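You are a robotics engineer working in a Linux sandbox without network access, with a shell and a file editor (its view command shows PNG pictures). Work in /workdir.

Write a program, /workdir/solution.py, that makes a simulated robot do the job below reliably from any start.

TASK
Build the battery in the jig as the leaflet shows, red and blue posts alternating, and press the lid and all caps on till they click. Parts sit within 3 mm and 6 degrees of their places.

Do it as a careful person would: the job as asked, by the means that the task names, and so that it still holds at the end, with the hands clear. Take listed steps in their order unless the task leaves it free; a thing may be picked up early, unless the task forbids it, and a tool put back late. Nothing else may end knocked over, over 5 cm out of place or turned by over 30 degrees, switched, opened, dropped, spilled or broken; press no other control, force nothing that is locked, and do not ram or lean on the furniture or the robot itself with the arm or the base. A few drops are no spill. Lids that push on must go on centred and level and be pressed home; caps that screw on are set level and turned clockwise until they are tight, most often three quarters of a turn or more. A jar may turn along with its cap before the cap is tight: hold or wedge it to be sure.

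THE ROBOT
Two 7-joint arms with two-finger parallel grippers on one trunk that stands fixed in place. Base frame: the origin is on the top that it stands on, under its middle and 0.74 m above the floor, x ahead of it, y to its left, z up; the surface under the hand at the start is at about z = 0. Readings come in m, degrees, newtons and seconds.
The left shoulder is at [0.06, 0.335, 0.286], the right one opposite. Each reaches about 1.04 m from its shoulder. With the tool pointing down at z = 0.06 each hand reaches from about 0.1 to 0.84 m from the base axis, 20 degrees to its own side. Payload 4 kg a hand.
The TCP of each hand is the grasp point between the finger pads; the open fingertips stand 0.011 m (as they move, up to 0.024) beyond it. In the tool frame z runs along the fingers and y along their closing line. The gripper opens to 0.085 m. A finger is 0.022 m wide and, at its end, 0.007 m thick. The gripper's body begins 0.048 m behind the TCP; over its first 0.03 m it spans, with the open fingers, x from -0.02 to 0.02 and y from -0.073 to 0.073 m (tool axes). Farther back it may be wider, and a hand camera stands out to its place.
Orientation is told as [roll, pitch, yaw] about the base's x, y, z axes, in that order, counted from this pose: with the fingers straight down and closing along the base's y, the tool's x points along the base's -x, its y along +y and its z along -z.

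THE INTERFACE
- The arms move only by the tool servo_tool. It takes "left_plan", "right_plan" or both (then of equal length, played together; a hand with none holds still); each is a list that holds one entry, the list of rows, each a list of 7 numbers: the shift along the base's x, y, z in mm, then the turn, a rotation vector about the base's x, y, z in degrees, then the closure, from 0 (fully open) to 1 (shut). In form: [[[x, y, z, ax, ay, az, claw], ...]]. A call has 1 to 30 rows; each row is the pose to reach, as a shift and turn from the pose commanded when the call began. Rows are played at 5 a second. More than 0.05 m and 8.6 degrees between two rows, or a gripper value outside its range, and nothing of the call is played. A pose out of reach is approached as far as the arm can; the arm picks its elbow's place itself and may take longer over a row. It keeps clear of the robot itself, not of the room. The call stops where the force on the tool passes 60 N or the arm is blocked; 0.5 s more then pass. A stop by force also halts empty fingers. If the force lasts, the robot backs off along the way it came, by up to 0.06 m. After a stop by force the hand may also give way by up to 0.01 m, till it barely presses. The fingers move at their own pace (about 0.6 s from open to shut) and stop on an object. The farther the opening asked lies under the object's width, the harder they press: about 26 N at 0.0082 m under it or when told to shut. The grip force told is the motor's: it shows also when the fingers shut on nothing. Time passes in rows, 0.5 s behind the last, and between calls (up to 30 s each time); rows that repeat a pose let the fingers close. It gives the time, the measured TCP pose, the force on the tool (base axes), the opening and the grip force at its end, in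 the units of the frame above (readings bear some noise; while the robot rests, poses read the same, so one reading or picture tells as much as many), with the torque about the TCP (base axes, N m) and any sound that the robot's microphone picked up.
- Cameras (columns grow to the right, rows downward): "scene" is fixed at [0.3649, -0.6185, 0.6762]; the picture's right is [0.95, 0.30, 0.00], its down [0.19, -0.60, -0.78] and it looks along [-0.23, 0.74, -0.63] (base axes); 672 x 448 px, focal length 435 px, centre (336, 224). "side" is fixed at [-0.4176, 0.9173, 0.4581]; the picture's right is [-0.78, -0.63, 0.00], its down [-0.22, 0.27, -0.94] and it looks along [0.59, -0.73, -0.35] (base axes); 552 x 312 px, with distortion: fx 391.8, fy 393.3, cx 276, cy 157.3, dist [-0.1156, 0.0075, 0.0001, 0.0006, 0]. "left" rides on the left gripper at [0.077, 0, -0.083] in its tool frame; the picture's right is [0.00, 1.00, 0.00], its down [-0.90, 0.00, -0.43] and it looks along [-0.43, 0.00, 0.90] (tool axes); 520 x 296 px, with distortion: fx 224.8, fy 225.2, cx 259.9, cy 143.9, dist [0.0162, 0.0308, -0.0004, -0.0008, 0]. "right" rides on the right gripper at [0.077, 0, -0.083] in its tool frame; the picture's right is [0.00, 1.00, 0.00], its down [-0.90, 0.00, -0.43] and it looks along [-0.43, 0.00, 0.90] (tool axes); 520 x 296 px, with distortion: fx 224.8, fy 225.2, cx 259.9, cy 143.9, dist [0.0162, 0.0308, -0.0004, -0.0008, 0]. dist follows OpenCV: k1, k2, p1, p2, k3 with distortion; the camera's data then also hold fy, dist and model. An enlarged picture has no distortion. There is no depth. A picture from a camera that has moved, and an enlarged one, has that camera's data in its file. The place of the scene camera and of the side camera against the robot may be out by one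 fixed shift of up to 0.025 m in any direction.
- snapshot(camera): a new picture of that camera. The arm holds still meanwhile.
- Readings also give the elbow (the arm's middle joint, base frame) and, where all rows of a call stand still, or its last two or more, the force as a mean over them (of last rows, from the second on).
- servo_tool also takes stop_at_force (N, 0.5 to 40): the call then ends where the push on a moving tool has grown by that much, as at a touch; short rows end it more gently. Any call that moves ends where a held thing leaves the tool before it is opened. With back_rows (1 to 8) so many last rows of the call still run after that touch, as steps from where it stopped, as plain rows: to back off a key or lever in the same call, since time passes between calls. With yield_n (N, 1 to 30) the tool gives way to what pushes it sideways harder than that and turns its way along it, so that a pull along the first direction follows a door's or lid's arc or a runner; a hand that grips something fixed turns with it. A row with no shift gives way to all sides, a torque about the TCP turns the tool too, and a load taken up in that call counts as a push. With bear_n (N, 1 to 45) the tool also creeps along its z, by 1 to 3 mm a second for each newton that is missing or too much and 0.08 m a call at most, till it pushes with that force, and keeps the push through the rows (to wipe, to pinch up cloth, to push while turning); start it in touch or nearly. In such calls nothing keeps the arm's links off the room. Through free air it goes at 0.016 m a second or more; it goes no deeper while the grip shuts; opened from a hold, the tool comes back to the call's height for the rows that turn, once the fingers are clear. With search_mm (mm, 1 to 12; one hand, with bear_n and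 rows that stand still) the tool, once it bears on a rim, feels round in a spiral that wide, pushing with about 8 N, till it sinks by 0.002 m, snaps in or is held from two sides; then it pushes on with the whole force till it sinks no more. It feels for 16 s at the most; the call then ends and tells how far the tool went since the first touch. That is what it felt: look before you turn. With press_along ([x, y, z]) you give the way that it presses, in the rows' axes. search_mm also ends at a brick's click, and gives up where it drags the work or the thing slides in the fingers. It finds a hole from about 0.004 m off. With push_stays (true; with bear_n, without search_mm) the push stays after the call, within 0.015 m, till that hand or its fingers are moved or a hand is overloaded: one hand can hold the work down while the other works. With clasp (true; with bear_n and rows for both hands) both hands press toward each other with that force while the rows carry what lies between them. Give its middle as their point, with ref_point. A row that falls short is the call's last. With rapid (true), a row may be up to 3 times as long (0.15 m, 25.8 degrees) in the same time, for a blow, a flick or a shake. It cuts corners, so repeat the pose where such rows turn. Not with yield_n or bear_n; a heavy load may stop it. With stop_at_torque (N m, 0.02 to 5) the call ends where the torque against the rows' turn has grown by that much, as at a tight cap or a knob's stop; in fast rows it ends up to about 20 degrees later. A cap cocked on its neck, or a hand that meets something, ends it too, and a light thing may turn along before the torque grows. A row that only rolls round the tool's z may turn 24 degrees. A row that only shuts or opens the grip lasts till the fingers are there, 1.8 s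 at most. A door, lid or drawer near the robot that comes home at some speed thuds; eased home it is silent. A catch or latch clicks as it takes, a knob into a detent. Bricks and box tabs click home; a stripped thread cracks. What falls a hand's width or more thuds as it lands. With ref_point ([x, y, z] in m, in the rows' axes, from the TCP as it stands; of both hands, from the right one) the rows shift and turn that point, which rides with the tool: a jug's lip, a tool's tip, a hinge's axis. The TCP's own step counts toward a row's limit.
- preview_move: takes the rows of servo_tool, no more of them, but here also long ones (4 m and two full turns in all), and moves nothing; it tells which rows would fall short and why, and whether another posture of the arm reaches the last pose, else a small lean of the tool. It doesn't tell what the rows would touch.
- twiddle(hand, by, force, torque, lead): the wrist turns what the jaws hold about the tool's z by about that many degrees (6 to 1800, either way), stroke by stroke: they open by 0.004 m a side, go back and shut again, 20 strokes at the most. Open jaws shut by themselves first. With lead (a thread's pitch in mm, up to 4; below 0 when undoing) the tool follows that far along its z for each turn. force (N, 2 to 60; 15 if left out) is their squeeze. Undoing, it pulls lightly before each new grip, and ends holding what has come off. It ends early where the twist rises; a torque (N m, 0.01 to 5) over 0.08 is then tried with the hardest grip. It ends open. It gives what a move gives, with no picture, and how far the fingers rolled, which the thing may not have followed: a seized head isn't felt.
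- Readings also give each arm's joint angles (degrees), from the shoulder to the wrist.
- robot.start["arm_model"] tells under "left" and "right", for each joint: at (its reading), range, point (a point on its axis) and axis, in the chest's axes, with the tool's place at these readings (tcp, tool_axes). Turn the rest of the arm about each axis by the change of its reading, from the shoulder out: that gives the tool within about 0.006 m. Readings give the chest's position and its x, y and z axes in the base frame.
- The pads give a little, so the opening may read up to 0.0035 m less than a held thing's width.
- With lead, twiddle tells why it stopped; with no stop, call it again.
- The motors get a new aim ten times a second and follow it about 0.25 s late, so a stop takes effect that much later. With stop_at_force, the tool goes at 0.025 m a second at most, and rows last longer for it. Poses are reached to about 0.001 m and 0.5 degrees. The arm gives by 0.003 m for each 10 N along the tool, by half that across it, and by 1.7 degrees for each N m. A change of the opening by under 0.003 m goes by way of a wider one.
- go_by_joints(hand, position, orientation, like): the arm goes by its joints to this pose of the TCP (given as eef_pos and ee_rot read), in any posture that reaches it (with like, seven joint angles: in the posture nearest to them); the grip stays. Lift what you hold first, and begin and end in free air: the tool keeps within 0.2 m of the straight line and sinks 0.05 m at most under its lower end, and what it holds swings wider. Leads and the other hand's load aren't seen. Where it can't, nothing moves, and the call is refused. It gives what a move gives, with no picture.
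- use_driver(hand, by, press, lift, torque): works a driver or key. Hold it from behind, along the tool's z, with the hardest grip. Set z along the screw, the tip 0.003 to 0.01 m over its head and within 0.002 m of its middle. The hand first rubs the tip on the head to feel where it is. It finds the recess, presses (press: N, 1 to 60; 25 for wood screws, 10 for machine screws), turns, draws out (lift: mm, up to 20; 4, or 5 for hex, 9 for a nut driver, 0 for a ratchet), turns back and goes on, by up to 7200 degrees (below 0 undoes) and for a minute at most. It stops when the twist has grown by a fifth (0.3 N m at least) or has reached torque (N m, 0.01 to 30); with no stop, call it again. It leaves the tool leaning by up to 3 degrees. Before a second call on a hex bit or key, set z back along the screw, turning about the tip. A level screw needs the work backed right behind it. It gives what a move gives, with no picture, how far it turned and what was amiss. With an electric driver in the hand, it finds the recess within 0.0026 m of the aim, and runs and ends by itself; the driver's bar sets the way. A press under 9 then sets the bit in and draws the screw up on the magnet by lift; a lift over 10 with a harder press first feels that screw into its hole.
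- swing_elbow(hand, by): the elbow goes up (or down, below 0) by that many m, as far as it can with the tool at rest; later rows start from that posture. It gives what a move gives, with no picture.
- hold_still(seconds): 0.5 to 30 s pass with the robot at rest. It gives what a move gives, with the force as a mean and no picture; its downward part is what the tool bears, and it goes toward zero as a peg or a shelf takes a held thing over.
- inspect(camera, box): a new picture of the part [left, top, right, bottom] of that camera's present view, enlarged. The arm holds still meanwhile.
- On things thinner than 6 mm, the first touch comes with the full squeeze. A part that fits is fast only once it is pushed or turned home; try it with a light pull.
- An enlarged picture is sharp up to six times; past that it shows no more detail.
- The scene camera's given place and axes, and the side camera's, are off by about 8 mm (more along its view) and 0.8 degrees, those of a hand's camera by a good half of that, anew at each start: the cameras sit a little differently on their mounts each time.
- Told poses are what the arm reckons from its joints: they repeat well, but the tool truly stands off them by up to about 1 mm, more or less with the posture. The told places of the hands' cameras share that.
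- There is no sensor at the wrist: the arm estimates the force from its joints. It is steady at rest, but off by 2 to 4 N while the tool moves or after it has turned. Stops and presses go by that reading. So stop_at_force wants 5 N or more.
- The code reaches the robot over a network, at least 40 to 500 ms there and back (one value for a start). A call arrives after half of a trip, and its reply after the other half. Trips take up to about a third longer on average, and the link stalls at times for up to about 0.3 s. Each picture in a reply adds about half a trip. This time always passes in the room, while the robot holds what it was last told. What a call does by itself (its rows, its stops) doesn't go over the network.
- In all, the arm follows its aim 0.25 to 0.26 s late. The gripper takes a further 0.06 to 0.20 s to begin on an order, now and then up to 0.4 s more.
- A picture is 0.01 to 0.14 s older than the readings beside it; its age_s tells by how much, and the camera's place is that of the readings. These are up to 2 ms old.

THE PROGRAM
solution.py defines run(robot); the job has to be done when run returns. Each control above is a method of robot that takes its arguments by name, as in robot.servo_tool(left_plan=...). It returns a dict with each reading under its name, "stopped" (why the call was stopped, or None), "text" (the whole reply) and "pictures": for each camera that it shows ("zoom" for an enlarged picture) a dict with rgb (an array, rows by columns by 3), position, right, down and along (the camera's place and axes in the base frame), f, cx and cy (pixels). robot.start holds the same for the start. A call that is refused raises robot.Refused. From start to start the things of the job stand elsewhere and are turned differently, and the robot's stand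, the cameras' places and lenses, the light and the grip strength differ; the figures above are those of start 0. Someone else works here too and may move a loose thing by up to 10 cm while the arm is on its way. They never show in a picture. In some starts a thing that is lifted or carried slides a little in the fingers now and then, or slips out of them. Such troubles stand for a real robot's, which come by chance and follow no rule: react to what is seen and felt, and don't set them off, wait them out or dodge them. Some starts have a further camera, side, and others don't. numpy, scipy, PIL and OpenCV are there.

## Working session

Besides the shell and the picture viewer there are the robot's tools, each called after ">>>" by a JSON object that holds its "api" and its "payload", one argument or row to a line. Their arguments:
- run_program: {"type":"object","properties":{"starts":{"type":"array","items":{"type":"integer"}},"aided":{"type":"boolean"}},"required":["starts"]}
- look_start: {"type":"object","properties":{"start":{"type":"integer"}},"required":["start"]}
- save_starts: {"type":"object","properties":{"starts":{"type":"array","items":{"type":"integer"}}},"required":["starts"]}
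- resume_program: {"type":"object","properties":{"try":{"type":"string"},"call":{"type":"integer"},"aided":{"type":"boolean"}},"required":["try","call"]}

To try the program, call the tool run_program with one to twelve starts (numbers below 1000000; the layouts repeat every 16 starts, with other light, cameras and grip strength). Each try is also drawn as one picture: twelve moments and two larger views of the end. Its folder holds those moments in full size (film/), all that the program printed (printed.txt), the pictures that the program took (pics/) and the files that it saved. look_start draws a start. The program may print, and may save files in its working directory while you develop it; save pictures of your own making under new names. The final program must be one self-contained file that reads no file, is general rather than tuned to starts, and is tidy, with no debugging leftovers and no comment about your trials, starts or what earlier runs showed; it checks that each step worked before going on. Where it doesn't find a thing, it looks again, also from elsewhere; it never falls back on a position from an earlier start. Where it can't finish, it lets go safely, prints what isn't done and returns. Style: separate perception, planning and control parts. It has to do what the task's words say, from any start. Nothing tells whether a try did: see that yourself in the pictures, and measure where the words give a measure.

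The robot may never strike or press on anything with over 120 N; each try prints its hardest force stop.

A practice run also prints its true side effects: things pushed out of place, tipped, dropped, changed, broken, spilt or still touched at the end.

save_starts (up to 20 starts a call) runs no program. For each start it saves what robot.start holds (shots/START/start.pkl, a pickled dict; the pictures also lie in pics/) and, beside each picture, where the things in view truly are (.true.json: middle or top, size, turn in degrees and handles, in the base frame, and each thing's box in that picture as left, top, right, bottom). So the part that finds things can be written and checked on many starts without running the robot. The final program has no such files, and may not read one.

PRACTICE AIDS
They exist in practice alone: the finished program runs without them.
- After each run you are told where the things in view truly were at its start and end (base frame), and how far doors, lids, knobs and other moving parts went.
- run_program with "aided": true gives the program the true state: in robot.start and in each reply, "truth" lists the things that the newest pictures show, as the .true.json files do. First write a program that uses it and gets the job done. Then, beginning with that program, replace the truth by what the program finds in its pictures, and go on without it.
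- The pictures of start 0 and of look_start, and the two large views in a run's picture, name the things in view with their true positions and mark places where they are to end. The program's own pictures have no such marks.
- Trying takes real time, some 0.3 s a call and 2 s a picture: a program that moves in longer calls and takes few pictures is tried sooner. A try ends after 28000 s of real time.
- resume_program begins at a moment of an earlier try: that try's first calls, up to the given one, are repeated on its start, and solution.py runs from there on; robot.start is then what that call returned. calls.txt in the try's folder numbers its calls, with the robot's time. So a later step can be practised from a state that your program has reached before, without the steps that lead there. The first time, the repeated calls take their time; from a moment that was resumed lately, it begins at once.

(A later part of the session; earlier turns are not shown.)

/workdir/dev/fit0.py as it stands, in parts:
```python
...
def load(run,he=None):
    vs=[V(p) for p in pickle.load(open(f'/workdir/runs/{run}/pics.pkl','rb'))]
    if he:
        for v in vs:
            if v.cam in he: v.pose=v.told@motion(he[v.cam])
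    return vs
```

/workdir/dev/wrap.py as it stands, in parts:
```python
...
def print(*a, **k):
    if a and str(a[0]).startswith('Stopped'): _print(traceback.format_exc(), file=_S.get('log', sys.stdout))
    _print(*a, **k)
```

```bash
cd /workdir && ls runs/036_start108 runs/036_start108/pics shots | head -80; cat dev/wrap.py
```

```text
runs/036_start108:
calls.txt
film
film.png
log.txt
pics
printed.txt
rec.pkl
solution.py

runs/036_start108/pics:
000_left.json
000_left.png
000_right.json
000_right.png
000_scene.json
000_scene.png
000_side.json
000_side.png

shots:
0
1
10
11
12
13
14
15
2
3
4
5
6
7
8
9
# ---------------- development wrapper (not part of the final file)
import os, sys, pickle, time, traceback
np.set_printoptions(precision=4, suppress=True, linewidth=190)
_S = dict(t=0.0, n=0, pics=0, truth={})
def _p(T): 
    return f"[{T[0,3]*1e3:.1f} {T[1,3]*1e3:.1f} {T[2,3]*1e3:.1f} yaw {heading(T):.1f} tilt {angle_between(T[:3,2],UP):.1f}]"
def log(*a): print(f"{_S['t']:.0f}s #{_S['n']}", *a, file=_S.get('log', sys.stdout))
class _Rec:
    def __init__(s, robot):
        s.r = robot; s.start = robot.start; s.Refused = robot.Refused; s.f = open('rec.pkl', 'wb'); s.put('start', {}, robot.start)
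    def put(s, name, kw, r):
        r = dict(r); r['pictures'] = {k: dict(p, rgb=cv2.imencode('.png', p['rgb'])[1]) for k, p in r.get('pictures', {}).items()}
        pickle.dump((name, kw, r), s.f); s.f.flush()
    def __getattr__(s, name):
        def call(**kw):
            _S['n'] += 1
            try: r = getattr(s.r, name)(**kw)
            except s.Refused as e:
                log('REFUSED', name, e); s.put(name, kw, {'refused': str(e)}); raise
            s.put(name, kw, r); _S['t'] = r.get('time', _S['t'])
            extra = [l for l in r['text'].split('\n') if not l.startswith(('left_', 'right_', 'chest', 'time', 'left joints', 'right joints'))]
            if name == 'servo_tool' and extra:
                side = 'left' if 'left_plan' in kw else 'right'
                log('  reply', r[side + '_eef_pos'], 'F', r[side + '_ft_force'], 'w', r[side + '_grip_width'], ' | '.join(extra)[:230])
            elif name in ('swing_elbow', 'go_by_joints'): log('  ' + name, kw['hand'], r[kw['hand'] + '_joint angles'])
            return r
        return call
def _spy(owner, name, show):
    old = owner[name] if isinstance(owner, dict) else getattr(owner, name)
    def new(*a, **k):
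        t = time.process_time(); r = old(*a, **k); m = show(r, *a, **k)
        if m: log(name, m, f'cpu {time.process_time()-t:.1f}' if time.process_time() - t > .5 else '')
        return r
    owner.__setitem__(name, new) if isinstance(owner, dict) else setattr(owner, name, new)
_G = globals()
_spy(Bench, 'add', lambda r, *a: f'{r.kind.name} {_p(r.pose)}')
_spy(Pilot, 'go', lambda r, s, arm, goal: f'{arm.side} {_p(arm.tool)} q {np.round(arm.joints).astype(int)}')
_spy(_G, 'find_case', lambda r, *a: f'{_p(r.pose)} {r.support:.2f}')
_spy(Scout, 'calibrate', lambda r, s, c, v: str([(a.camera.mount * 1e3).round(2) for a in s.pilot.arms]))
_spy(_G, 'find_marked', lambda r, k, *a: f'{k.name} {[round(float(f.support), 2) for f in r]}')
_spy(_G, 'find_small', lambda r, k, spot, views, *a: f'{spot.tint} {np.rint(spot.point * 1e3)} views {[v.n for v in views]} ' + (f'{r[0].name} {_p(r[1].pose)} {r[1].support:.2f}' if r[0] else 'none'))
def _tag(v, *a): v.n = _S['n']
_spy(Pilot, 'look', _tag)
_spy(Trouble, '__init__', lambda r, s, m: 'TROUBLE ' + m)
def _truth(s, arm, thing):
    if 'truth' not in s.pilot.robot.start or thing.kind is CASE: return ''
    T = s.pilot.robot.snapshot(camera=arm.side).get('truth') or []
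    T = [t for t in T if t['name'].split()[-1] == thing.kind.name.split()[-1]]
    if not T: return ' no truth'
    t = min(T, key=lambda t: norm(t['centre'] - thing.middle))
    return f" err {((thing.middle - t['centre']) * 1e3).round(1)} true tilt {t['tilt']} yaw {t['yaw']}"
_refit = Scout.refit
def _refit2(s, arm, thing, *a, **k):
    old = thing.pose; r = _refit(s, arm, thing, *a, **k); new = old if r is None else r; d = step_of(inverse(arm.tool) @ new @ inverse(old) @ arm.tool)
    log('  refit', 'held' if thing is arm.load else '', thing.kind.name, f"sup {_S['sup']:.2f}", 'NONE' if r is None else _p(new), 'moved', ((new - old)[:3, 3] * 1e3).round(1), np.degrees(d[3:]).round(1), _truth(s, arm, Thing(thing.kind, new)))
    with open('fits.pkl', 'ab') as f: pickle.dump((_S['view'], s.bench.things.index(thing), thing is arm.load, [(t.kind.name, t.pose, t.seat and t.seat.name) for t in s.bench.things], a, k, r), f)
    return r
Scout.refit = _refit2
_spy(Pilot, 'look', lambda v, *a: _S.update(view=v.n))
_spy(_G, 'best_fit', lambda r, *a, **k: _S.update(sup=r.support))
def _before(owner, name, show):
    old = getattr(owner, name)
    def new(*a, **k):
        m = show(*a, **k)
        if m: log(name, m)
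        return old(*a, **k)
    setattr(owner, name, new)
_before(Fitter, 'take', lambda s, arm, part, tool, w: f'{arm.side} {part.kind.name} {_p(part.pose)} w {w*1e3:.0f} lean {angle_between(tool[:3,2],-UP):.0f} in tool {((inverse(tool) @ part.pose)[:3,3]*1e3).round(1)}')
_before(Fitter, 'put', lambda s, arm, tool, base: f'{arm.side} {"seat" if base else "bench"} {_p(tool @ arm.hold)} lean {angle_between(tool[:3,2],-UP):.0f}')
_spy(Fitter, 'lower', lambda r, s, arm, tool, base: f'off {((arm.tool - tool)[:3, 3] * 1e3).round(1)}')
_spy(Arm, 'set_fingers', lambda r, arm, o: f'{o*1e3:.1f} -> {arm.width*1e3:.1f} F {arm.force}')
def _save(s):
    seat = s.seat
    st = dict(things=[(t.kind.name, t.pose, t.seat and t.seat.name) for t in s.bench.things], seat=seat.name, seen=[(t.kind.name, t.pose) for t in s.scout.missing], clicks=s.pilot.clicks, haunts=s.bench.haunts,
              arms=[(vars(a.camera), a.chain.shoulder, a.opening, s.bench.things.index(a.load) if a.load else None, a.hold, a.shunned) for a in s.pilot.arms], tools=[a.tool for a in s.pilot.arms], n=_S['n'])
    with open('states.pkl', 'ab') as f: pickle.dump(st, f)
    return seat.name
_before(Fitter, 'advance', _save)
_spy(Fitter, 'fill', lambda r, s: f'DONE {s.seat.name} clicks {s.pilot.clicks}')
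_before(Fitter, 'press', lambda s, part, F: f'{part.kind.name} {_p(part.pose)} {F} N')
def _resume(robot):
    """when resumed at a checkpoint of an earlier try, take over its state"""
    import glob
    pos = np.array([robot.start[s + '_eef_pos'] for s in ('left', 'right')]); best = None
    for fn in sorted(glob.glob('/workdir/runs/*/states.pkl')):
        with open(fn, 'rb') as f:
            while True:
                try: st = pickle.load(f)
                except Exception: break
                e = np.abs(pos - [t[:3, 3] for t in st['tools']]).max()
                if fn.split('_start')[-1].split('/')[0].split('_')[0] == os.getcwd().split('_start')[-1].split('_')[0] and (best is None or e < best[0] - 1e-5): best = (e, st, fn)
    e, st, fn = best; _S['n'] = st['n']; log('resumed', fn, e)
    first = pickle.load(open(fn.replace('states', 'rec'), 'rb'))[2]
    for k in ('arm_model',): robot.start.setdefault(k, first[k])
    robot.start['pictures'] = {s: dict(rgb=np.zeros((9, 9, 3)), position=[0, 0, 0], right=[1, 0, 0], down=[0, 1, 0], along=[0, 0, 1], f=1, cx=1, cy=1) for s in ('left', 'right')}
    kinds = {k.name: k for k in [CASE, RACK_SLOT, LINK_TRAY, CAP_TRAY, LEAFLET] + PARTS}
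    def survey(s):
        s.bench.things[:] = [Thing(kinds[n], p, next((x for x in steps if x.name == f), f)) for n, p, f in st['things']]; s.missing = [Thing(kinds[n], p) for n, p in st['seen']]; s.pilot.arms[0].clicks = st['clicks']; s.bench.haunts = st.get('haunts') or [t[1][:3, 3] for t in pickle.load(open(fn, 'rb'))['things'] if t[0] != 'leaflet']
        for a, (cam, sh, a.opening, k, a.hold, a.shunned) in zip(s.pilot.arms, st['arms']):
            vars(a.camera).update(cam); a.load = None if k is None else s.bench.things[k]
        log('calibrate', str([(a.camera.mount * 1e3).round(2) for a in s.pilot.arms]))
    Scout.survey = survey; Pilot.get_ready = lambda s: None
    steps = leaflet_steps(); _G['leaflet_steps'] = lambda: steps[[s.name for s in steps].index(st['seat']):]
_run = run
def run(robot):
    _S['log'] = open('log.txt', 'w', buffering=1)
    try:
        if robot.start.get('time', 1) > 0: _resume(robot)
        _run(_Rec(robot))
    except BaseException: log(traceback.format_exc()); raise
    log('END cpu', round(time.process_time()))
_print = print
def print(*a, **k):
    if a and str(a[0]).startswith('Stopped'): _print(traceback.format_exc(), file=_S.get('log', sys.stdout))
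    _print(*a, **k)
```

>>> {"api": "save_starts", "payload": {
  "starts": [108]
}}

```text
shots/108: start.pkl, pics/000_scene.true.json, pics/000_right.true.json, pics/000_left.true.json, pics/000_side.true.json
```

```bash
cd /workdir && grep -n -i -E "trouble|slip|lost|thud|search|drag" runs/036_start103/log.txt | cut -c1-300 | head -40; cat runs/036_start103/printed.txt
```

```text
194:406s #200 __init__ TROUBLE a plate group has slipped out of the fingers 
207:453s #212   reply [0.3015, 0.1206, 0.1489] F [1.3, 1.7, 1.8] w 0.0 heard: thud, thud | stopped in row 23 (left hand): the held thing left the tool; the commanded pose is now the measured one
208:454s #213 __init__ TROUBLE a plate group has slipped out of the fingers 
420:    self.scout.search(self.kind)
422:  File "solution.py", line 2004, in search
plate group in cell 6: a plate group has slipped out of the fingers
plate group in cell 6: a plate group has slipped out of the fingers
Stopped: no plate group is to be seen.
Not done: plate group in cell 6, cell link 1-2, cell link 3-4, cell link 5-6, cell link 2-3, cell link 4-5, lid, vent cap of cell 1, vent cap of cell 2, vent cap of cell 3, vent cap of cell 4, vent cap of cell 5, vent cap of cell 6, red terminal cap, blue terminal cap.
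```

```bash
cd /workdir && sed -n 180,225p runs/036_start103/log.txt | cut -c1-260; python3 -c "
import pickle,numpy as np
s=pickle.load(open('shots/108/start.pkl','rb'))
print(s['text'][:900]); print(s['arm_model']['left']['range'])
"
```

```text
379s #188 lower off [ 0.2  0.5 -1.6] 
380s #189 set_fingers 61.1 -> 61.1 F [-1.7, 2.3, 1.3] 
382s #191   refit  plate group sup 0.78 [200.4 -210.6 11.4 yaw 179.7 tilt 0.0] moved [ 0.4  0.7 -0.1] [-0.1  0.   0.3] 
382s #191 advance plate group in cell 4
382s #191 fill DONE plate group in cell 4 clicks 0 cpu 8.3
382s #191 advance plate group in cell 6
382s #191 take left plate group [169.1 210.5 6.0 yaw -0.4 tilt 0.0] w 53 lean 30 in tool [-47.7   0.   85.6]
391s #194   swing_elbow left [87.6, 21.2, 22.4, 127.1, 5.2, 60.4, -157.7]
391s #194 go left [168.8 183.5 147.0 yaw 89.2 tilt 150.3] q [  88   21   22  127    5   60 -158] 
391s #195   refit  plate group sup 0.85 [170.3 210.1 5.8 yaw -0.1 tilt 0.0] moved [ 1.2 -0.5 -0.2] [ 0.1  0.  -0.2] 
397s #197 set_fingers 0.0 -> 52.1 F [-1.3, 0.9, -0.4] 
402s #198 advance plate group in cell 6
402s #198 put left seat [199.0 -261.9 12.1 yaw 179.9 tilt 0.0] lean 30
405s #199   reply [0.181, 0.0413, 0.1935] F [-0.5, -1.3, -2.1] w 0.0 stopped in row 11 (left hand): the held thing left the tool; the commanded pose is now the measured one
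406s #200 __init__ TROUBLE a plate group has slipped out of the fingers 
406s #200 advance plate group in cell 6
408s #201 go left [203.8 -65.0 250.1 yaw 19.9 tilt 179.8] q [ 76  18   8  95  -2  67 -87] 
411s #203 go left [92.7 12.1 250.2 yaw 66.3 tilt 155.2] q [ 102   22   13   96    6   85 -157] 
416s #205 go left [1.8 -85.6 250.1 yaw -68.0 tilt 179.8] q [ 86  19 -17  95   6  67 -36] 
416s #206 find_marked plate group [0.75] cpu 0.8
416s #206 add plate group [249.7 16.3 11.2 yaw 84.6 tilt 90.1] 
416s #206 take left plate group [249.7 16.3 11.2 yaw 84.6 tilt 90.1] w 78 lean 15 in tool [-30.6   0.   15.5]
436s #207 go left [296.1 14.0 66.6 yaw -6.1 tilt 164.6] q [ 44  38  -1 105 -14  48 -28] 
436s #208   refit  plate group sup 0.77 [249.3 14.1 11.1 yaw 86.3 tilt 90.3] moved [-0.4 -2.2 -0.2] [-0.4 -0.2 -1.7] 
442s #210 set_fingers 0.0 -> 79.2 F [0.1, 1.2, 4.4] 
447s #211 advance plate group in cell 6
447s #211 put left bench [300.0 129.1 4.0 yaw 180.0 tilt 0.0] lean 75
453s #212   reply [0.3015, 0.1206, 0.1489] F [1.3, 1.7, 1.8] w 0.0 heard: thud, thud | stopped in row 23 (left hand): the held thing left the tool; the commanded pose is now the measured one
454s #213 __init__ TROUBLE a plate group has slipped out of the fingers 
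454s #213 advance plate group in cell 6
459s #215   swing_elbow left [55.6, 34.6, 12.3, 74.5, 4.2, 93.6, -152.7]
459s #215 go left [372.6 49.5 250.4 yaw 108.0 tilt 155.2] q [  56   35   12   74    4   94 -153] 
462s #217 go left [168.8 29.9 249.6 yaw 80.1 tilt 155.1] q [  80   22    2   96    8   86 -160] 
466s #219 go left [203.6 -65.1 249.9 yaw -40.1 tilt 179.7] q [ 53  20 -24  95   9  66 -38] 
466s #220 find_marked plate group [] 
466s #220 find_marked plate group [] 
471s #221 go left [467.8 228.8 250.1 yaw 15.9 tilt 179.8] q [ 13  18  -1  95   0  67 -30] 
475s #223 go left [429.8 132.8 159.5 yaw -58.0 tilt 179.8] q [ 14  26 -19 104  10  51  20] 
479s #226   swing_elbow left [-11.8, 16.6, -31.1, 121.0, 11.8, 45.3, 77.1]
479s #226 go left [370.6 252.3 160.5 yaw -103.7 tilt 179.9] q [-12  17 -31 121  12  45  77] 
511s #228 go left [467.9 228.7 160.0 yaw -104.1 tilt 179.6] q [ -6  28 -28 104  16  52  74] 
515s #231   swing_elbow left [-12.6, 26.1, -17.5, 103.9, 9.9, 51.6, 140.4]
515s #231 go left [479.7 330.4 160.2 yaw -149.8 tilt 179.9] q [-13  26 -18 104  10  52 140] 
524s #234 go left [466.9 431.6 250.2 yaw 44.0 tilt 179.6] q [  2  19  23  96  -8  67 -22] 
546s #236 go left [95.5 -7.3 360.5 yaw 36.1 tilt 155.1] q [  90   16  -12   84   20   99 -139] 
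548s #238 go left [229.8 35.1 359.8 yaw 59.6 tilt 155.1] q [  74   15   -2   84   18   99 -136] 
time: 0.0
left_eef_pos: [0.536, -0.0928, 0.2801]
left_ee_rot: [0.0, -0.1, 0.0]
left_ft_force: [0.0, 0.0, 0.0]
left_torque: [0.0, 0.0, 0.0]
left_grip_width: 0.0852
left_grasp_force: 0.1
left_joint angles: [36.9, 51.5, -17.9, 32.7, 14.1, 97.0, 133.5]
left_elbow: [0.326, 0.1378, 0.55]
right_eef_pos: [0.4217, -0.4638, 0.3725]
right_ee_rot: [0.0, 0.0, 0.1]
right_ft_force: [0.0, 0.0, 0.0]
right_torque: [0.0, 0.0, 0.0]
right_grip_width: 0.0852
right_grasp_force: 0.0
right_joint angles: [26.1, 13.9, 61.0, 84.9, -12.1, 88.3, -145.3]
right_elbow: [0.159, -0.2911, 0.6928]
chest position: [-0.0, -0.0001, 0.2858]
chest axes: [[1.0, 0.0004, 0.0], [-0.0004, 1.0, 0.0], [0.0, 0.0, 1.0]]
[[-175.0, 175.0], [-126.0, 126.0], [-175.0, 175.0], [2.0, 145.0], [-175.0, 175.0], [-117.0, 117.0], [-175.0, 175.0]]
```

```bash
cd /workdir && cat src/d_planning.py
```

```text
# ======================================================================================================
# Planning
# ======================================================================================================

class Chain:
    """One arm with its elbow at the top. Its own hand does not enter the guard round its column.

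    A posture lists azimuth, shoulder, elbow, twist, bend and roll.
    """

    UPPER, FORE, HAND = 0.4208, 0.3143, 0.3095
    LOW = np.array([-165, 2, 15, -120, 12, -184])
    HIGH = np.array([165, 115, 142, 120, 112, 184])
    PACE = np.array([30, 30, 40, 45, 45, 45])

    def __init__(self, shoulder):
        self.shoulder = shoulder
        self.outward = np.sign(shoulder[1])
        self.column, self.guard = (placed(frame(shoulder * [1, 1, 0]), boxes) for boxes in (COLUMN, COLUMN_GUARD))
        stations = itertools.product(range(-112, 113, 14), (0.22, 0.32, 0.42, 0.52, 0.62), (0.16, 0.25, 0.35), (0, 25),
                                     range(-150, 151, 60))
        lattice = self.hovering(*np.array(list(stations)).T)
        self.viewpoints = lattice[self.slack(self.posture(lattice)) > 10]

    def hovering(self, azimuth, radius, height, lean=0.0, roll=0.0):
        """Tool poses round the arm's base; without a roll the camera is on the outer side."""
        return (frame(self.shoulder * [1, 1, 0]) @ turn('z', azimuth) @ shift(radius, 0, height)
                @ turn('z', roll) @ turn('x', 180) @ turn('y', lean))

    def parked(self, roll=0.0):
        return self.hovering(60 * self.outward, 0.46, 0.35, roll=roll)

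    def posture(self, tool, near_roll=0.0):
        wrist = tool[..., :3, 3] - self.HAND * tool[..., :3, 2] - self.shoulder
        fold = (norm(wrist) ** 2 - self.UPPER ** 2 - self.FORE ** 2) / (2 * self.UPPER * self.FORE)
        elbow = np.arccos(np.clip(fold, -1, 1))
        shoulder = (np.arctan2(norm(wrist[..., :2]), wrist[..., 2])
                    - np.arctan2(self.FORE * np.sin(elbow), self.UPPER + self.FORE * np.cos(elbow)))
        azimuth = np.arctan2(wrist[..., 1], wrist[..., 0])
        hand = turn('y', -np.degrees(shoulder + elbow)) @ turn('z', -np.degrees(azimuth)) @ tool
        twist = np.arctan2(hand[..., 1, 2], hand[..., 0, 2])
        bend = np.arccos(np.clip(hand[..., 2, 2], -1, 1))
        roll = np.radians(near_roll + wrap(np.degrees(np.arctan2(-hand[..., 2, 1], hand[..., 2, 0])) - near_roll))
        return np.degrees(np.stack([azimuth, shoulder, elbow, twist, bend, roll], -1))

    def forward(self, posture):
        """The elbow's place and the tool's pose."""
        azimuth, shoulder, elbow, twist, bend, roll = np.moveaxis(posture, -1, 0)
        upper = frame(self.shoulder) @ turn('z', azimuth) @ turn('y', shoulder) @ shift(z=self.UPPER)
        fore = upper @ turn('y', elbow) @ shift(z=self.FORE)
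        tool = fore @ turn('z', twist) @ turn('y', bend) @ shift(z=self.HAND) @ turn('z', roll + 180)
        return upper[..., :3, 3], tool

    def slack(self, posture):
        return np.minimum(posture - self.LOW, self.HIGH - posture).min(-1)

    def seconds(self, a, b):
        return norm((a - b) / self.PACE)

    def links(self, elbow, tool):
        wrist = tool[..., :3, 3] - self.HAND * tool[..., :3, 2]
        return together(rod(self.shoulder, elbow, 0.06), rod(elbow, wrist, 0.052))

    def body(self, tool, hand, elbow=None):
        elbow = self.forward(self.posture(tool))[0] if elbow is None else elbow
        return np.concatenate([self.column, self.links(elbow, tool), placed(tool, hand)])


class Space:
    """The room that one arm has among the obstacles, with its posture and the poses at which it has failed."""

    ROOMY = 0.035
    CRUISE = (0.07, 0.14)

    def __init__(self, chain, obstacles, hazards, now, shunned):
        self.chain, self.obstacles, self.hazards, self.now, self.shunned = chain, obstacles, hazards, now, shunned

    def clearance(self, tools, hand, far, slack=0.0):
        """How far the arm keeps from everything at each tool pose; below zero where it cannot be."""
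        postures = self.chain.posture(tools)
        hand = placed(tools, hand)
        links = self.chain.links(self.chain.forward(postures)[0], tools)
        least = np.where(self.chain.slack(postures) > slack, bounds(hand)[0][..., 2].min(1), -1.0)
        able = least > 0
        least[able] = np.minimum(gaps(hand[able], np.concatenate([self.obstacles, self.chain.guard]), far),
                                 gaps(links[able], self.obstacles, far))
        return least

    def shunning(self, tools):
        """For each tool pose a cost for the arm's failures near it."""
        failed = np.reshape(self.shunned, (-1, 1, 4, 4))
        return 8 * np.maximum(1 - distance(tools, failed) / 0.1 - turn_between(tools, failed) / 30, 0).sum(0)

    def leg(self, a, b, step):
        return self.chain.forward(np.linspace(a, b, int(np.abs(b - a).max() / step) + 3))[1]

    def leg_cost(self, a, b, hand, allowed):
        tools = self.leg(a, b, 2.0)[1:-1]
        clear = self.clearance(tools, hand, self.ROOMY, -np.inf)
        if clear.min() < allowed:
            return np.inf
        boxes = placed(tools, hand)
        height, load = bounds(boxes)[0][..., 2].min(1), boxes[:, len(OPEN_HAND):]
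        risk = 25 * (1 - clear / self.ROOMY) ** 2 + 8 * np.maximum(1 - height / self.CRUISE[0], 0)
        if load.size:
            risk += 30 * np.maximum(height - self.CRUISE[1], 0) + 6 * (gaps(load, self.hazards, MM) < 0)
        return 0.2 + self.chain.seconds(a, b) * (1 + risk.mean())

    def waypoints(self, posture):
        """Postures over one end of a way, and high ones all round the arm's base."""
        chain, end = self.chain, self.chain.forward(posture)[1]
        away = unit((end[:3, 3] - chain.shoulder) * [1, 1, 0])
        poses = [moved(end, up * UP + out * away)
                 for up in (0.0, 0.04, 0.09, 0.16, 0.26) for out in (-0.07, 0.0, 0.07) if up or out]
        poses += [end @ shift(z=-back) for back in (0.05, 0.11, 0.17)]
        for radius, height in ((0.32, 0.2), (0.33, 0.25), (0.38, 0.36)):
            poses += list(chain.hovering(np.arange(-100, 101, 25), radius, height, roll=-posture[5]))
        postures = chain.posture(np.array(poses), posture[5])
        return postures[chain.slack(postures) > min(chain.slack(posture) - 3, 0)]

    def explore(self, ends, hand, allowed):
        """Postures along some clear way between two, found by growing a tree from each; none if these do not meet."""
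        chain, random, trees = self.chain, np.random.default_rng(0), [[[end]] for end in ends]
        for _ in range(1500):
            aim = trees[0][random.integers(len(trees[0]))][-1] + random.normal(0, random.uniform(3, 50), 6)
            aim = np.clip(aim, chain.LOW, chain.HIGH)
            for tree in trees:
                branch = tree[chain.seconds(np.array([branch[-1] for branch in tree]), aim).argmin()]
                postures = np.linspace(branch[-1], aim, int(np.abs(aim - branch[-1]).max() / 0.7) + 3)
                wanted = np.minimum(allowed + 0.01 * chain.seconds(postures, branch[0]), 0.008)
                clear = self.clearance(chain.forward(postures)[1], hand, 0.01, -np.inf) > wanted
                aim = postures[-1 if clear.all() else int(0.7 * clear.argmin())]
                tree.append([*branch, aim])
            if clear.all():
                return np.array(trees[0][-1][1:] + trees[1][-1][1:])
            trees.reverse()
        return np.zeros((0, 6))

    def cheapest(self, nodes, hand, allowed):
        """The best way from the first posture to the second by way of the others, or None."""
        costs = 0.2 + self.chain.seconds(nodes[:, None], nodes[None])
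        known = set()
        while True:
            total, towards = dijkstra(costs, indices=1, return_predecessors=True)
            if not np.isfinite(total[0]):
                return None
            legs = [(0, towards[0])]
            while legs[-1][1] != 1:
                legs.append((legs[-1][1], towards[legs[-1][1]]))
            if known.issuperset(legs):
                return np.concatenate([self.leg(nodes[a], nodes[b], 0.5) for a, b in legs])
            for a, b in set(legs) - known:
                costs[a, b] = costs[b, a] = self.leg_cost(nodes[a], nodes[b], hand, allowed)
                known |= {(a, b), (b, a)}

    def route(self, goal, hand):
        """Closely spaced tool poses along a clear way, or None."""
        ends = [self.now, self.chain.posture(goal)]
        nodes = np.concatenate([ends, *map(self.waypoints, ends)])
        clear = self.clearance(self.chain.forward(nodes)[1], hand, self.ROOMY, -np.inf)
        allowed = np.clip(clear[:2].min() - MM, -0.02, 0)
        nodes = nodes[(clear > 0) | (np.arange(len(nodes)) < 2)]
        way = self.cheapest(nodes, hand, allowed)
        if way is None and clear[:2].min() > allowed:
            return self.cheapest(np.concatenate([nodes, self.explore(ends, hand, allowed)]), hand, allowed)
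        return way


# ---- Where to look from -------------------------------------------------------------------------------

@dataclass(eq=False)
class Target:
    """A place that is to be seen from several sides; a camera that is named is to be turned well between views.

    A lead is a target at a coloured spot, which may belong to a part of some kinds.
    """

    point: np.ndarray
    radius: float
    wanted: int = 3
    camera: Camera = None
    spot: Spot = None
    kinds: list = None
    views: list = field(default_factory=list)

    def worth(self, camera, lenses):
        sight = lenses[:, :3, 3] - self.point
        novelty = np.full(len(lenses), float(self.camera in (None, camera)))
        for view in self.views:
            novelty = np.minimum(novelty, turn_between(lenses, view.pose) / 110 if self.camera
                                 else angle_between(sight, view.eye - self.point) / 35)
        return (novelty > 0.45) * (angle_between(sight, UP) < 55) * (novelty * np.minimum(0.33 / norm(sight), 1)) ** 2


def best_viewpoint(space, camera, targets, boxes):
    """The value and the tool pose of the arm's best next view, and the targets that it shows."""
    chain, points = space.chain, np.array([target.point for target in targets])
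    tools, lenses = chain.viewpoints, camera.lens(chain.viewpoints)
    pixels, depth = camera.pixels(tools, points)
    margin = (np.array([target.radius for target in targets]) * 0.8 * camera.focal / depth)[..., None]
    gains = np.stack([target.worth(camera, lenses) for target in targets], 1)
    gains *= space.shunning(tools)[:, None] == 0
    gains *= ((pixels > margin) & (pixels < camera.size * [1, 0.72] - margin)).all(-1)
    efforts = 4 + chain.seconds(chain.posture(tools), space.now)
    probes = (points[:, None] + np.array([[0, 0, 8], [7, 0, 4], [-7, 0, 4], [0, 7, 4], [0, -7, 4]]) * MM).reshape(-1, 3)
    best = (0.0, None, [])
    for tried, k in enumerate(np.argsort(-gains.sum(1) / efforts)):
        if gains[k].sum() / efforts[k] <= best[0] * (1 + tried / 200):
            break
        hiding = np.concatenate([boxes, chain.body(tools[k], FINGERS)])
        share = 1 - blocked(probes, lenses[k, :3, 3], hiding).any(0).reshape(len(points), -1).mean(1)
        gain = gains[k] * (share > 0.7) * share ** 5
        if gain.sum() / efforts[k] > best[0] and space.clearance(tools[[k]], OPEN_HAND, 0.03)[0] > 0.02:
            best = (gain.sum() / efforts[k], tools[k], [t for t, g in zip(targets, gain) if g > 0.3 * gain.max()])
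    return best


# ---- How to hold a part, and where to take it ---------------------------------------------------------

BACK = shift(z=-0.05)
HOVER, LEAST_LIFT = 0.02, 0.006
SPARES = np.array([6, 4.5, 3, 1.5]) * MM


@dataclass
class Grips:
    """Ways to hold a part: the tool's poses in the part's frame, with the fingers' widths and the costs."""

    poses: np.ndarray
    widths: np.ndarray
    costs: np.ndarray = 0.0


@functools.cache
def grips_for(kind, step=15):
    """The grips that put enough of the pads on a part and keep the rest of the hand off it."""
    spin, lean, flip, side, depth = np.array(list(itertools.product(
        range(0, 15, step) if kind.round else [0], range(-180, 180, step), [0] if len(kind.spins) > 1 else [0, 180],
        (0, -4, 4, -8, 8), (-1, 1, 3.5, 8)))).T
    found = []
    for pinch in kind.pinches:
        tip = fingertip(pinch.width)
        tools = turn('y', 180 + lean) @ turn('z', flip) @ shift(side * MM, 0, depth * MM - tip)
        patch = np.mgrid[-1:1:9j, 0:1, -1:1:15j].reshape(3, -1).T * [pinch.patch[0], 0, pinch.patch[1]] * MM
        x, _, z = ((patch - tools[:, None, :3, 3]) @ tools[:, :3, :3]).T
        covered = ((np.abs(x) < 10 * MM) & (z < tip - 0.5 * MM)).mean(0)
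        tools = turn('z', spin) @ pinch.pose @ tools
        hands = placed(tools @ shift(z=1.5 * MM), hand_boxes(pinch.width + 5 * MM, 0.0))
        good = (covered > 0.3) & (gaps(hands, kind.boxes, MM) > 0)
        costs = pinch.cost - 4 * np.log(covered + 1e-9) + 0.05 * np.abs(side)
        found.append((tools[good], np.full(good.sum(), pinch.width), costs[good]))
    return Grips(*map(np.concatenate, zip(*found)))


def pokes(point, leans):
    """The ways to set the shut fingertips down on a point."""
    yaw, lean, roll = np.array(list(itertools.product(range(0, 360, 15), leans, range(0, 360, 90)))).T
    tools = turn('z', yaw) @ turn('x', 180 + lean) @ turn('z', roll)
    touching = np.sign(-tools[:, 2, :3].round(3)) * [8 * MM, 7 * MM, fingertip(0)]
    return Grips(moved(tools @ frame(-touching), point + MM * UP), np.zeros(len(tools)), lean / 5)


def finger_spare(space, tool, width):
    """How far the fingers can open on each side of a part."""
    clear = space.clearance(np.array([tool] * len(SPARES)), hand_boxes(width, SPARES), 1.5 * MM)
    return SPARES[np.argmax(clear > clear[-1] - 0.2 * MM)]


def slight_change(space, planned, tool):
    """Whether a corrected tool pose is near the planned one and still leaves room for the wrist."""
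    room = space.clearance(np.array([tool, tool @ BACK]), OPEN_HAND[len(FINGERS):], MM, -5)
    return distance(planned, tool) < 7 * MM and turn_between(planned, tool) < 8 and room.min() > -4 * MM


def needed_lift(kind, pose):
    return LEAST_LIFT if kind.lowest(pose) < MM else kind.rise + HOVER


def free_lift(space, tool, hand, part):
    """How far the hand is to take a part straight up."""
    lifts = np.linspace(needed_lift(part.kind, part.pose), part.kind.rise + HOVER, 6)
    clear = space.clearance(moved(tool, lifts[:, None] * UP), hand, 6 * MM)
    return lifts[np.argmin(np.r_[clear > clear[0] - 0.5 * MM, False]) - 1]


def rate(space, kind, pose, grips):
    """For each grip the cost of taking or leaving a part at a pose, and the tool's best pose for that."""
    chain, every = space.chain, pose @ kind.spins[:, None] @ grips.poses
    spin, grip = np.nonzero(every[..., 2, 2] < -0.2)
    for retreat, lift in ((np.eye(4), 0), (BACK, 0), (np.eye(4), needed_lift(kind, pose))):
        free = space.clearance(moved(every[spin, grip] @ retreat, lift * UP),
                               hand_boxes(grips.widths, SPARES[-1])[grip], 0.1 * MM) > 0
        spin, grip = spin[free], grip[free]
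    tools, wide = every[spin, grip], hand_boxes(grips.widths, SPARES[1])[grip]
    postures, hands = chain.posture(tools), placed(tools, wide)
    overhang = norm((apply(pose, kind.shape.middle) - (tools @ shift(z=0.02))[:, :3, 3])[:, :2])
    costs = np.full(every.shape[:2], np.inf)
    costs[spin, grip] = (
        1.2 * (angle_between(tools[:, :3, 2], -UP) / 45) ** 2
        + (angle_between(tools[:, :3, 2] - 0.6 * tools[:, :3, 0], -UP) / 65) ** 4
        + 3 * np.maximum(1 - chain.slack(postures) / 12, 0) ** 2
        + 0.08 * chain.seconds(postures, space.now)
        + 2.5 * (gaps(hands[:, :len(FINGERS)], space.obstacles, 0.1 * MM) < 0)
        + 2 * (1 - gaps(hands[:, len(FINGERS):], space.obstacles, 0.008) / 0.008)
        + 2 * (1 - gaps(hands[:, -1:], space.obstacles, 0.04) / 0.04) ** 2
        + 4 * (1 - gaps(hands, chain.guard, 0.008) / 0.008) ** 2
        + 0.3 * np.maximum(-chain.outward * postures[:, 0] - 115, 0)
        + 300 * np.maximum(overhang - 0.015, 0)
        + space.shunning(tools))
    return costs.min(0), every[costs.argmin(0), np.arange(len(grips.poses))]


def roomy_places(kind, bench, spaces):
    """Places of the bench where a part can be set down, by either arm or both."""
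    known = np.array(bench.haunts)
    x, y = np.mgrid[0.1:0.5:0.02, known[:, 1].min():known[:, 1].max():0.02].reshape(2, -1)
    points = np.c_[x, y, 0 * x]
    obstacles = np.concatenate([spaces[0].obstacles, spaces[0].chain.column])
    funnel = together(rod(points, points + 0.03 * UP, 0.0), rod(points + 0.13 * UP, points + 0.2 * UP, 0.06))
    room = np.minimum(gaps(funnel[:, :1], obstacles, 0.07), gaps(funnel[:, 1:], obstacles, 0.07))
    awkward = np.array([np.maximum(np.abs(norm((points - space.chain.shoulder)[:, :2]) - 0.4) - 0.08, 0) ** 2
                        for space in spaces])
    best = {np.argmax(room - cost) for cost in (*awkward, awkward.max(0))}
    return [points[k] for k in sorted(best) if room[k] > kind.shape.radius / 2]


def resting_poses(kind, bench, spaces):
    """The poses in which a part can be set down for a new grip."""
    poses = np.array([level(point + 4 * MM * UP, yaw) @ rest
                      for point in roomy_places(kind, bench, spaces) for rest in kind.rests
                      for yaw in ([0] if kind.round and abs(rest[2, 2]) > 0.9 else range(0, 360, 45))])
    poses = poses.reshape(-1, 4, 4)
    return poses[gaps(placed(poses, kind.boxes), spaces[0].obstacles, 4 * MM) > 3 * MM]


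@dataclass
class Move:
    """One arm's next visit: the tool's pose there, and the fingers' width on the part."""

    cost: float
    arm: int = None
    tool: np.ndarray = None
    width: float = None
    part: Thing = None


def best_move(spaces, part, grips, onward=lambda space, grips: 0.0):
    """The cheapest grip on a part as it lies, given what the grips of an arm will cost from then on."""
    moves = [Move(np.inf)]
    for arm, space in enumerate(spaces):
        costs, tools = rate(space, part.kind, part.pose, grips)
        able = np.isfinite(costs)
        if able.any():
            costs, widths = (costs + grips.costs)[able], grips.widths[able]
            costs += onward(space, Grips(grips.poses[able], widths))
            moves.append(Move(costs.min(), arm, tools[able][costs.argmin()], widths[costs.argmin()], part))
    return min(moves, key=lambda move: move.cost)


def best_press(spaces, part):
    """The cheapest way to press a part home."""
    return best_move(spaces, part, pokes(np.multiply(part.kind.button, MM), (0, 10, 20)))


def ranked_slides(spaces, part):
    """The shifts by which a part is free to slide, each with a cost for how cramped the part then lies."""
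    obstacles = np.concatenate([spaces[0].obstacles, spaces[0].chain.column])
    for slide in 0.04 * ALL_ROUND[:, :3, 0]:
        poses = moved(part.pose, np.linspace(0, 1, 5)[:, None] * slide + 2 * MM * UP)
        clear = gaps(placed(poses, part.kind.boxes), obstacles, 0.1 * MM)
        if clear.min() > clear[0] - MM:
            end = part.middle + slide
            room = sum(gaps(rod(end + up * UP, end + (up + MM) * UP, 0.0)[None, None], obstacles, 0.04 + up / 2)[0]
                       for up in (0, 0.04, 0.1))
            grip = best_move(spaces, Thing(part.kind, moved(part.pose, slide)), grips_for(part.kind))
            yield slide, min(grip.cost, 25) - 150 * room


def best_drag(spaces, part):
    """The cheapest way to slide a part towards the open under a fingertip: the move, and the shift."""
    top = np.r_[part.middle[:2], 2 * part.middle[2] - part.kind.lowest(part.pose)]
    offers = [(Move(np.inf), None)]
    for ahead, (slide, cramped) in itertools.product((0, 4, 8), ranked_slides(spaces, part)):
        ways = pokes(top + ahead * MM * unit(slide), range(0, 79, 6))
        for arm, space in enumerate(spaces):
            able = np.ones(len(ways.poses), bool)
            for retreat, share in itertools.product((np.eye(4), BACK), (0, 0.5, 1)):
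                able[able] = space.clearance(moved(ways.poses[able] @ retreat, share * slide), SHUT_HAND, MM) > 0
            seconds = space.chain.seconds(space.chain.posture(ways.poses), space.now)
            costs = np.where(able, ways.costs + seconds + space.shunning(ways.poses) + cramped + 3 * ahead, np.inf)
            offers.append((Move(costs.min(), arm, ways.poses[costs.argmin()], 0.0, part), slide))
    return min(offers, key=lambda offer: offer[0].cost)


class Ways:
    """The cheapest ways to bring parts of a kind to the first of some poses, if need be by way of the others."""

    NEW_GRIP = 3.0

    def __init__(self, kind, poses, spaces):
        self.kind, self.poses, self.remaining = kind, poses, np.zeros(1)
        if len(poses) > 1:
            grips = grips_for(kind)
            tables = np.array([[rate(space, kind, pose, grips)[0] for space in spaces] for pose in poses])
            carries = np.array([(table + tables + grips.costs).min((1, 2)) for table in tables])
            self.remaining = dijkstra(carries + self.NEW_GRIP, indices=0)

    def onward(self, space, grips):
        return np.min([rate(space, self.kind, pose, grips)[0] + remaining
                       for pose, remaining in zip(self.poses, self.remaining) if np.isfinite(remaining)], axis=0)

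    def places(self, space, hold, width):
        """For a held part and each pose: the cost of leaving it there, the pose's number, and the tool's pose."""
        grip = Grips(inverse(hold)[None], np.array([width]))
        offers = []
        for k, pose in enumerate(self.poses):
            (cost,), (tool,) = rate(space, self.kind, moved(pose, 2 * MM * UP), grip)
            offers.append((cost + self.remaining[k], k, moved(tool, -2 * MM * UP)))
        return offers
```

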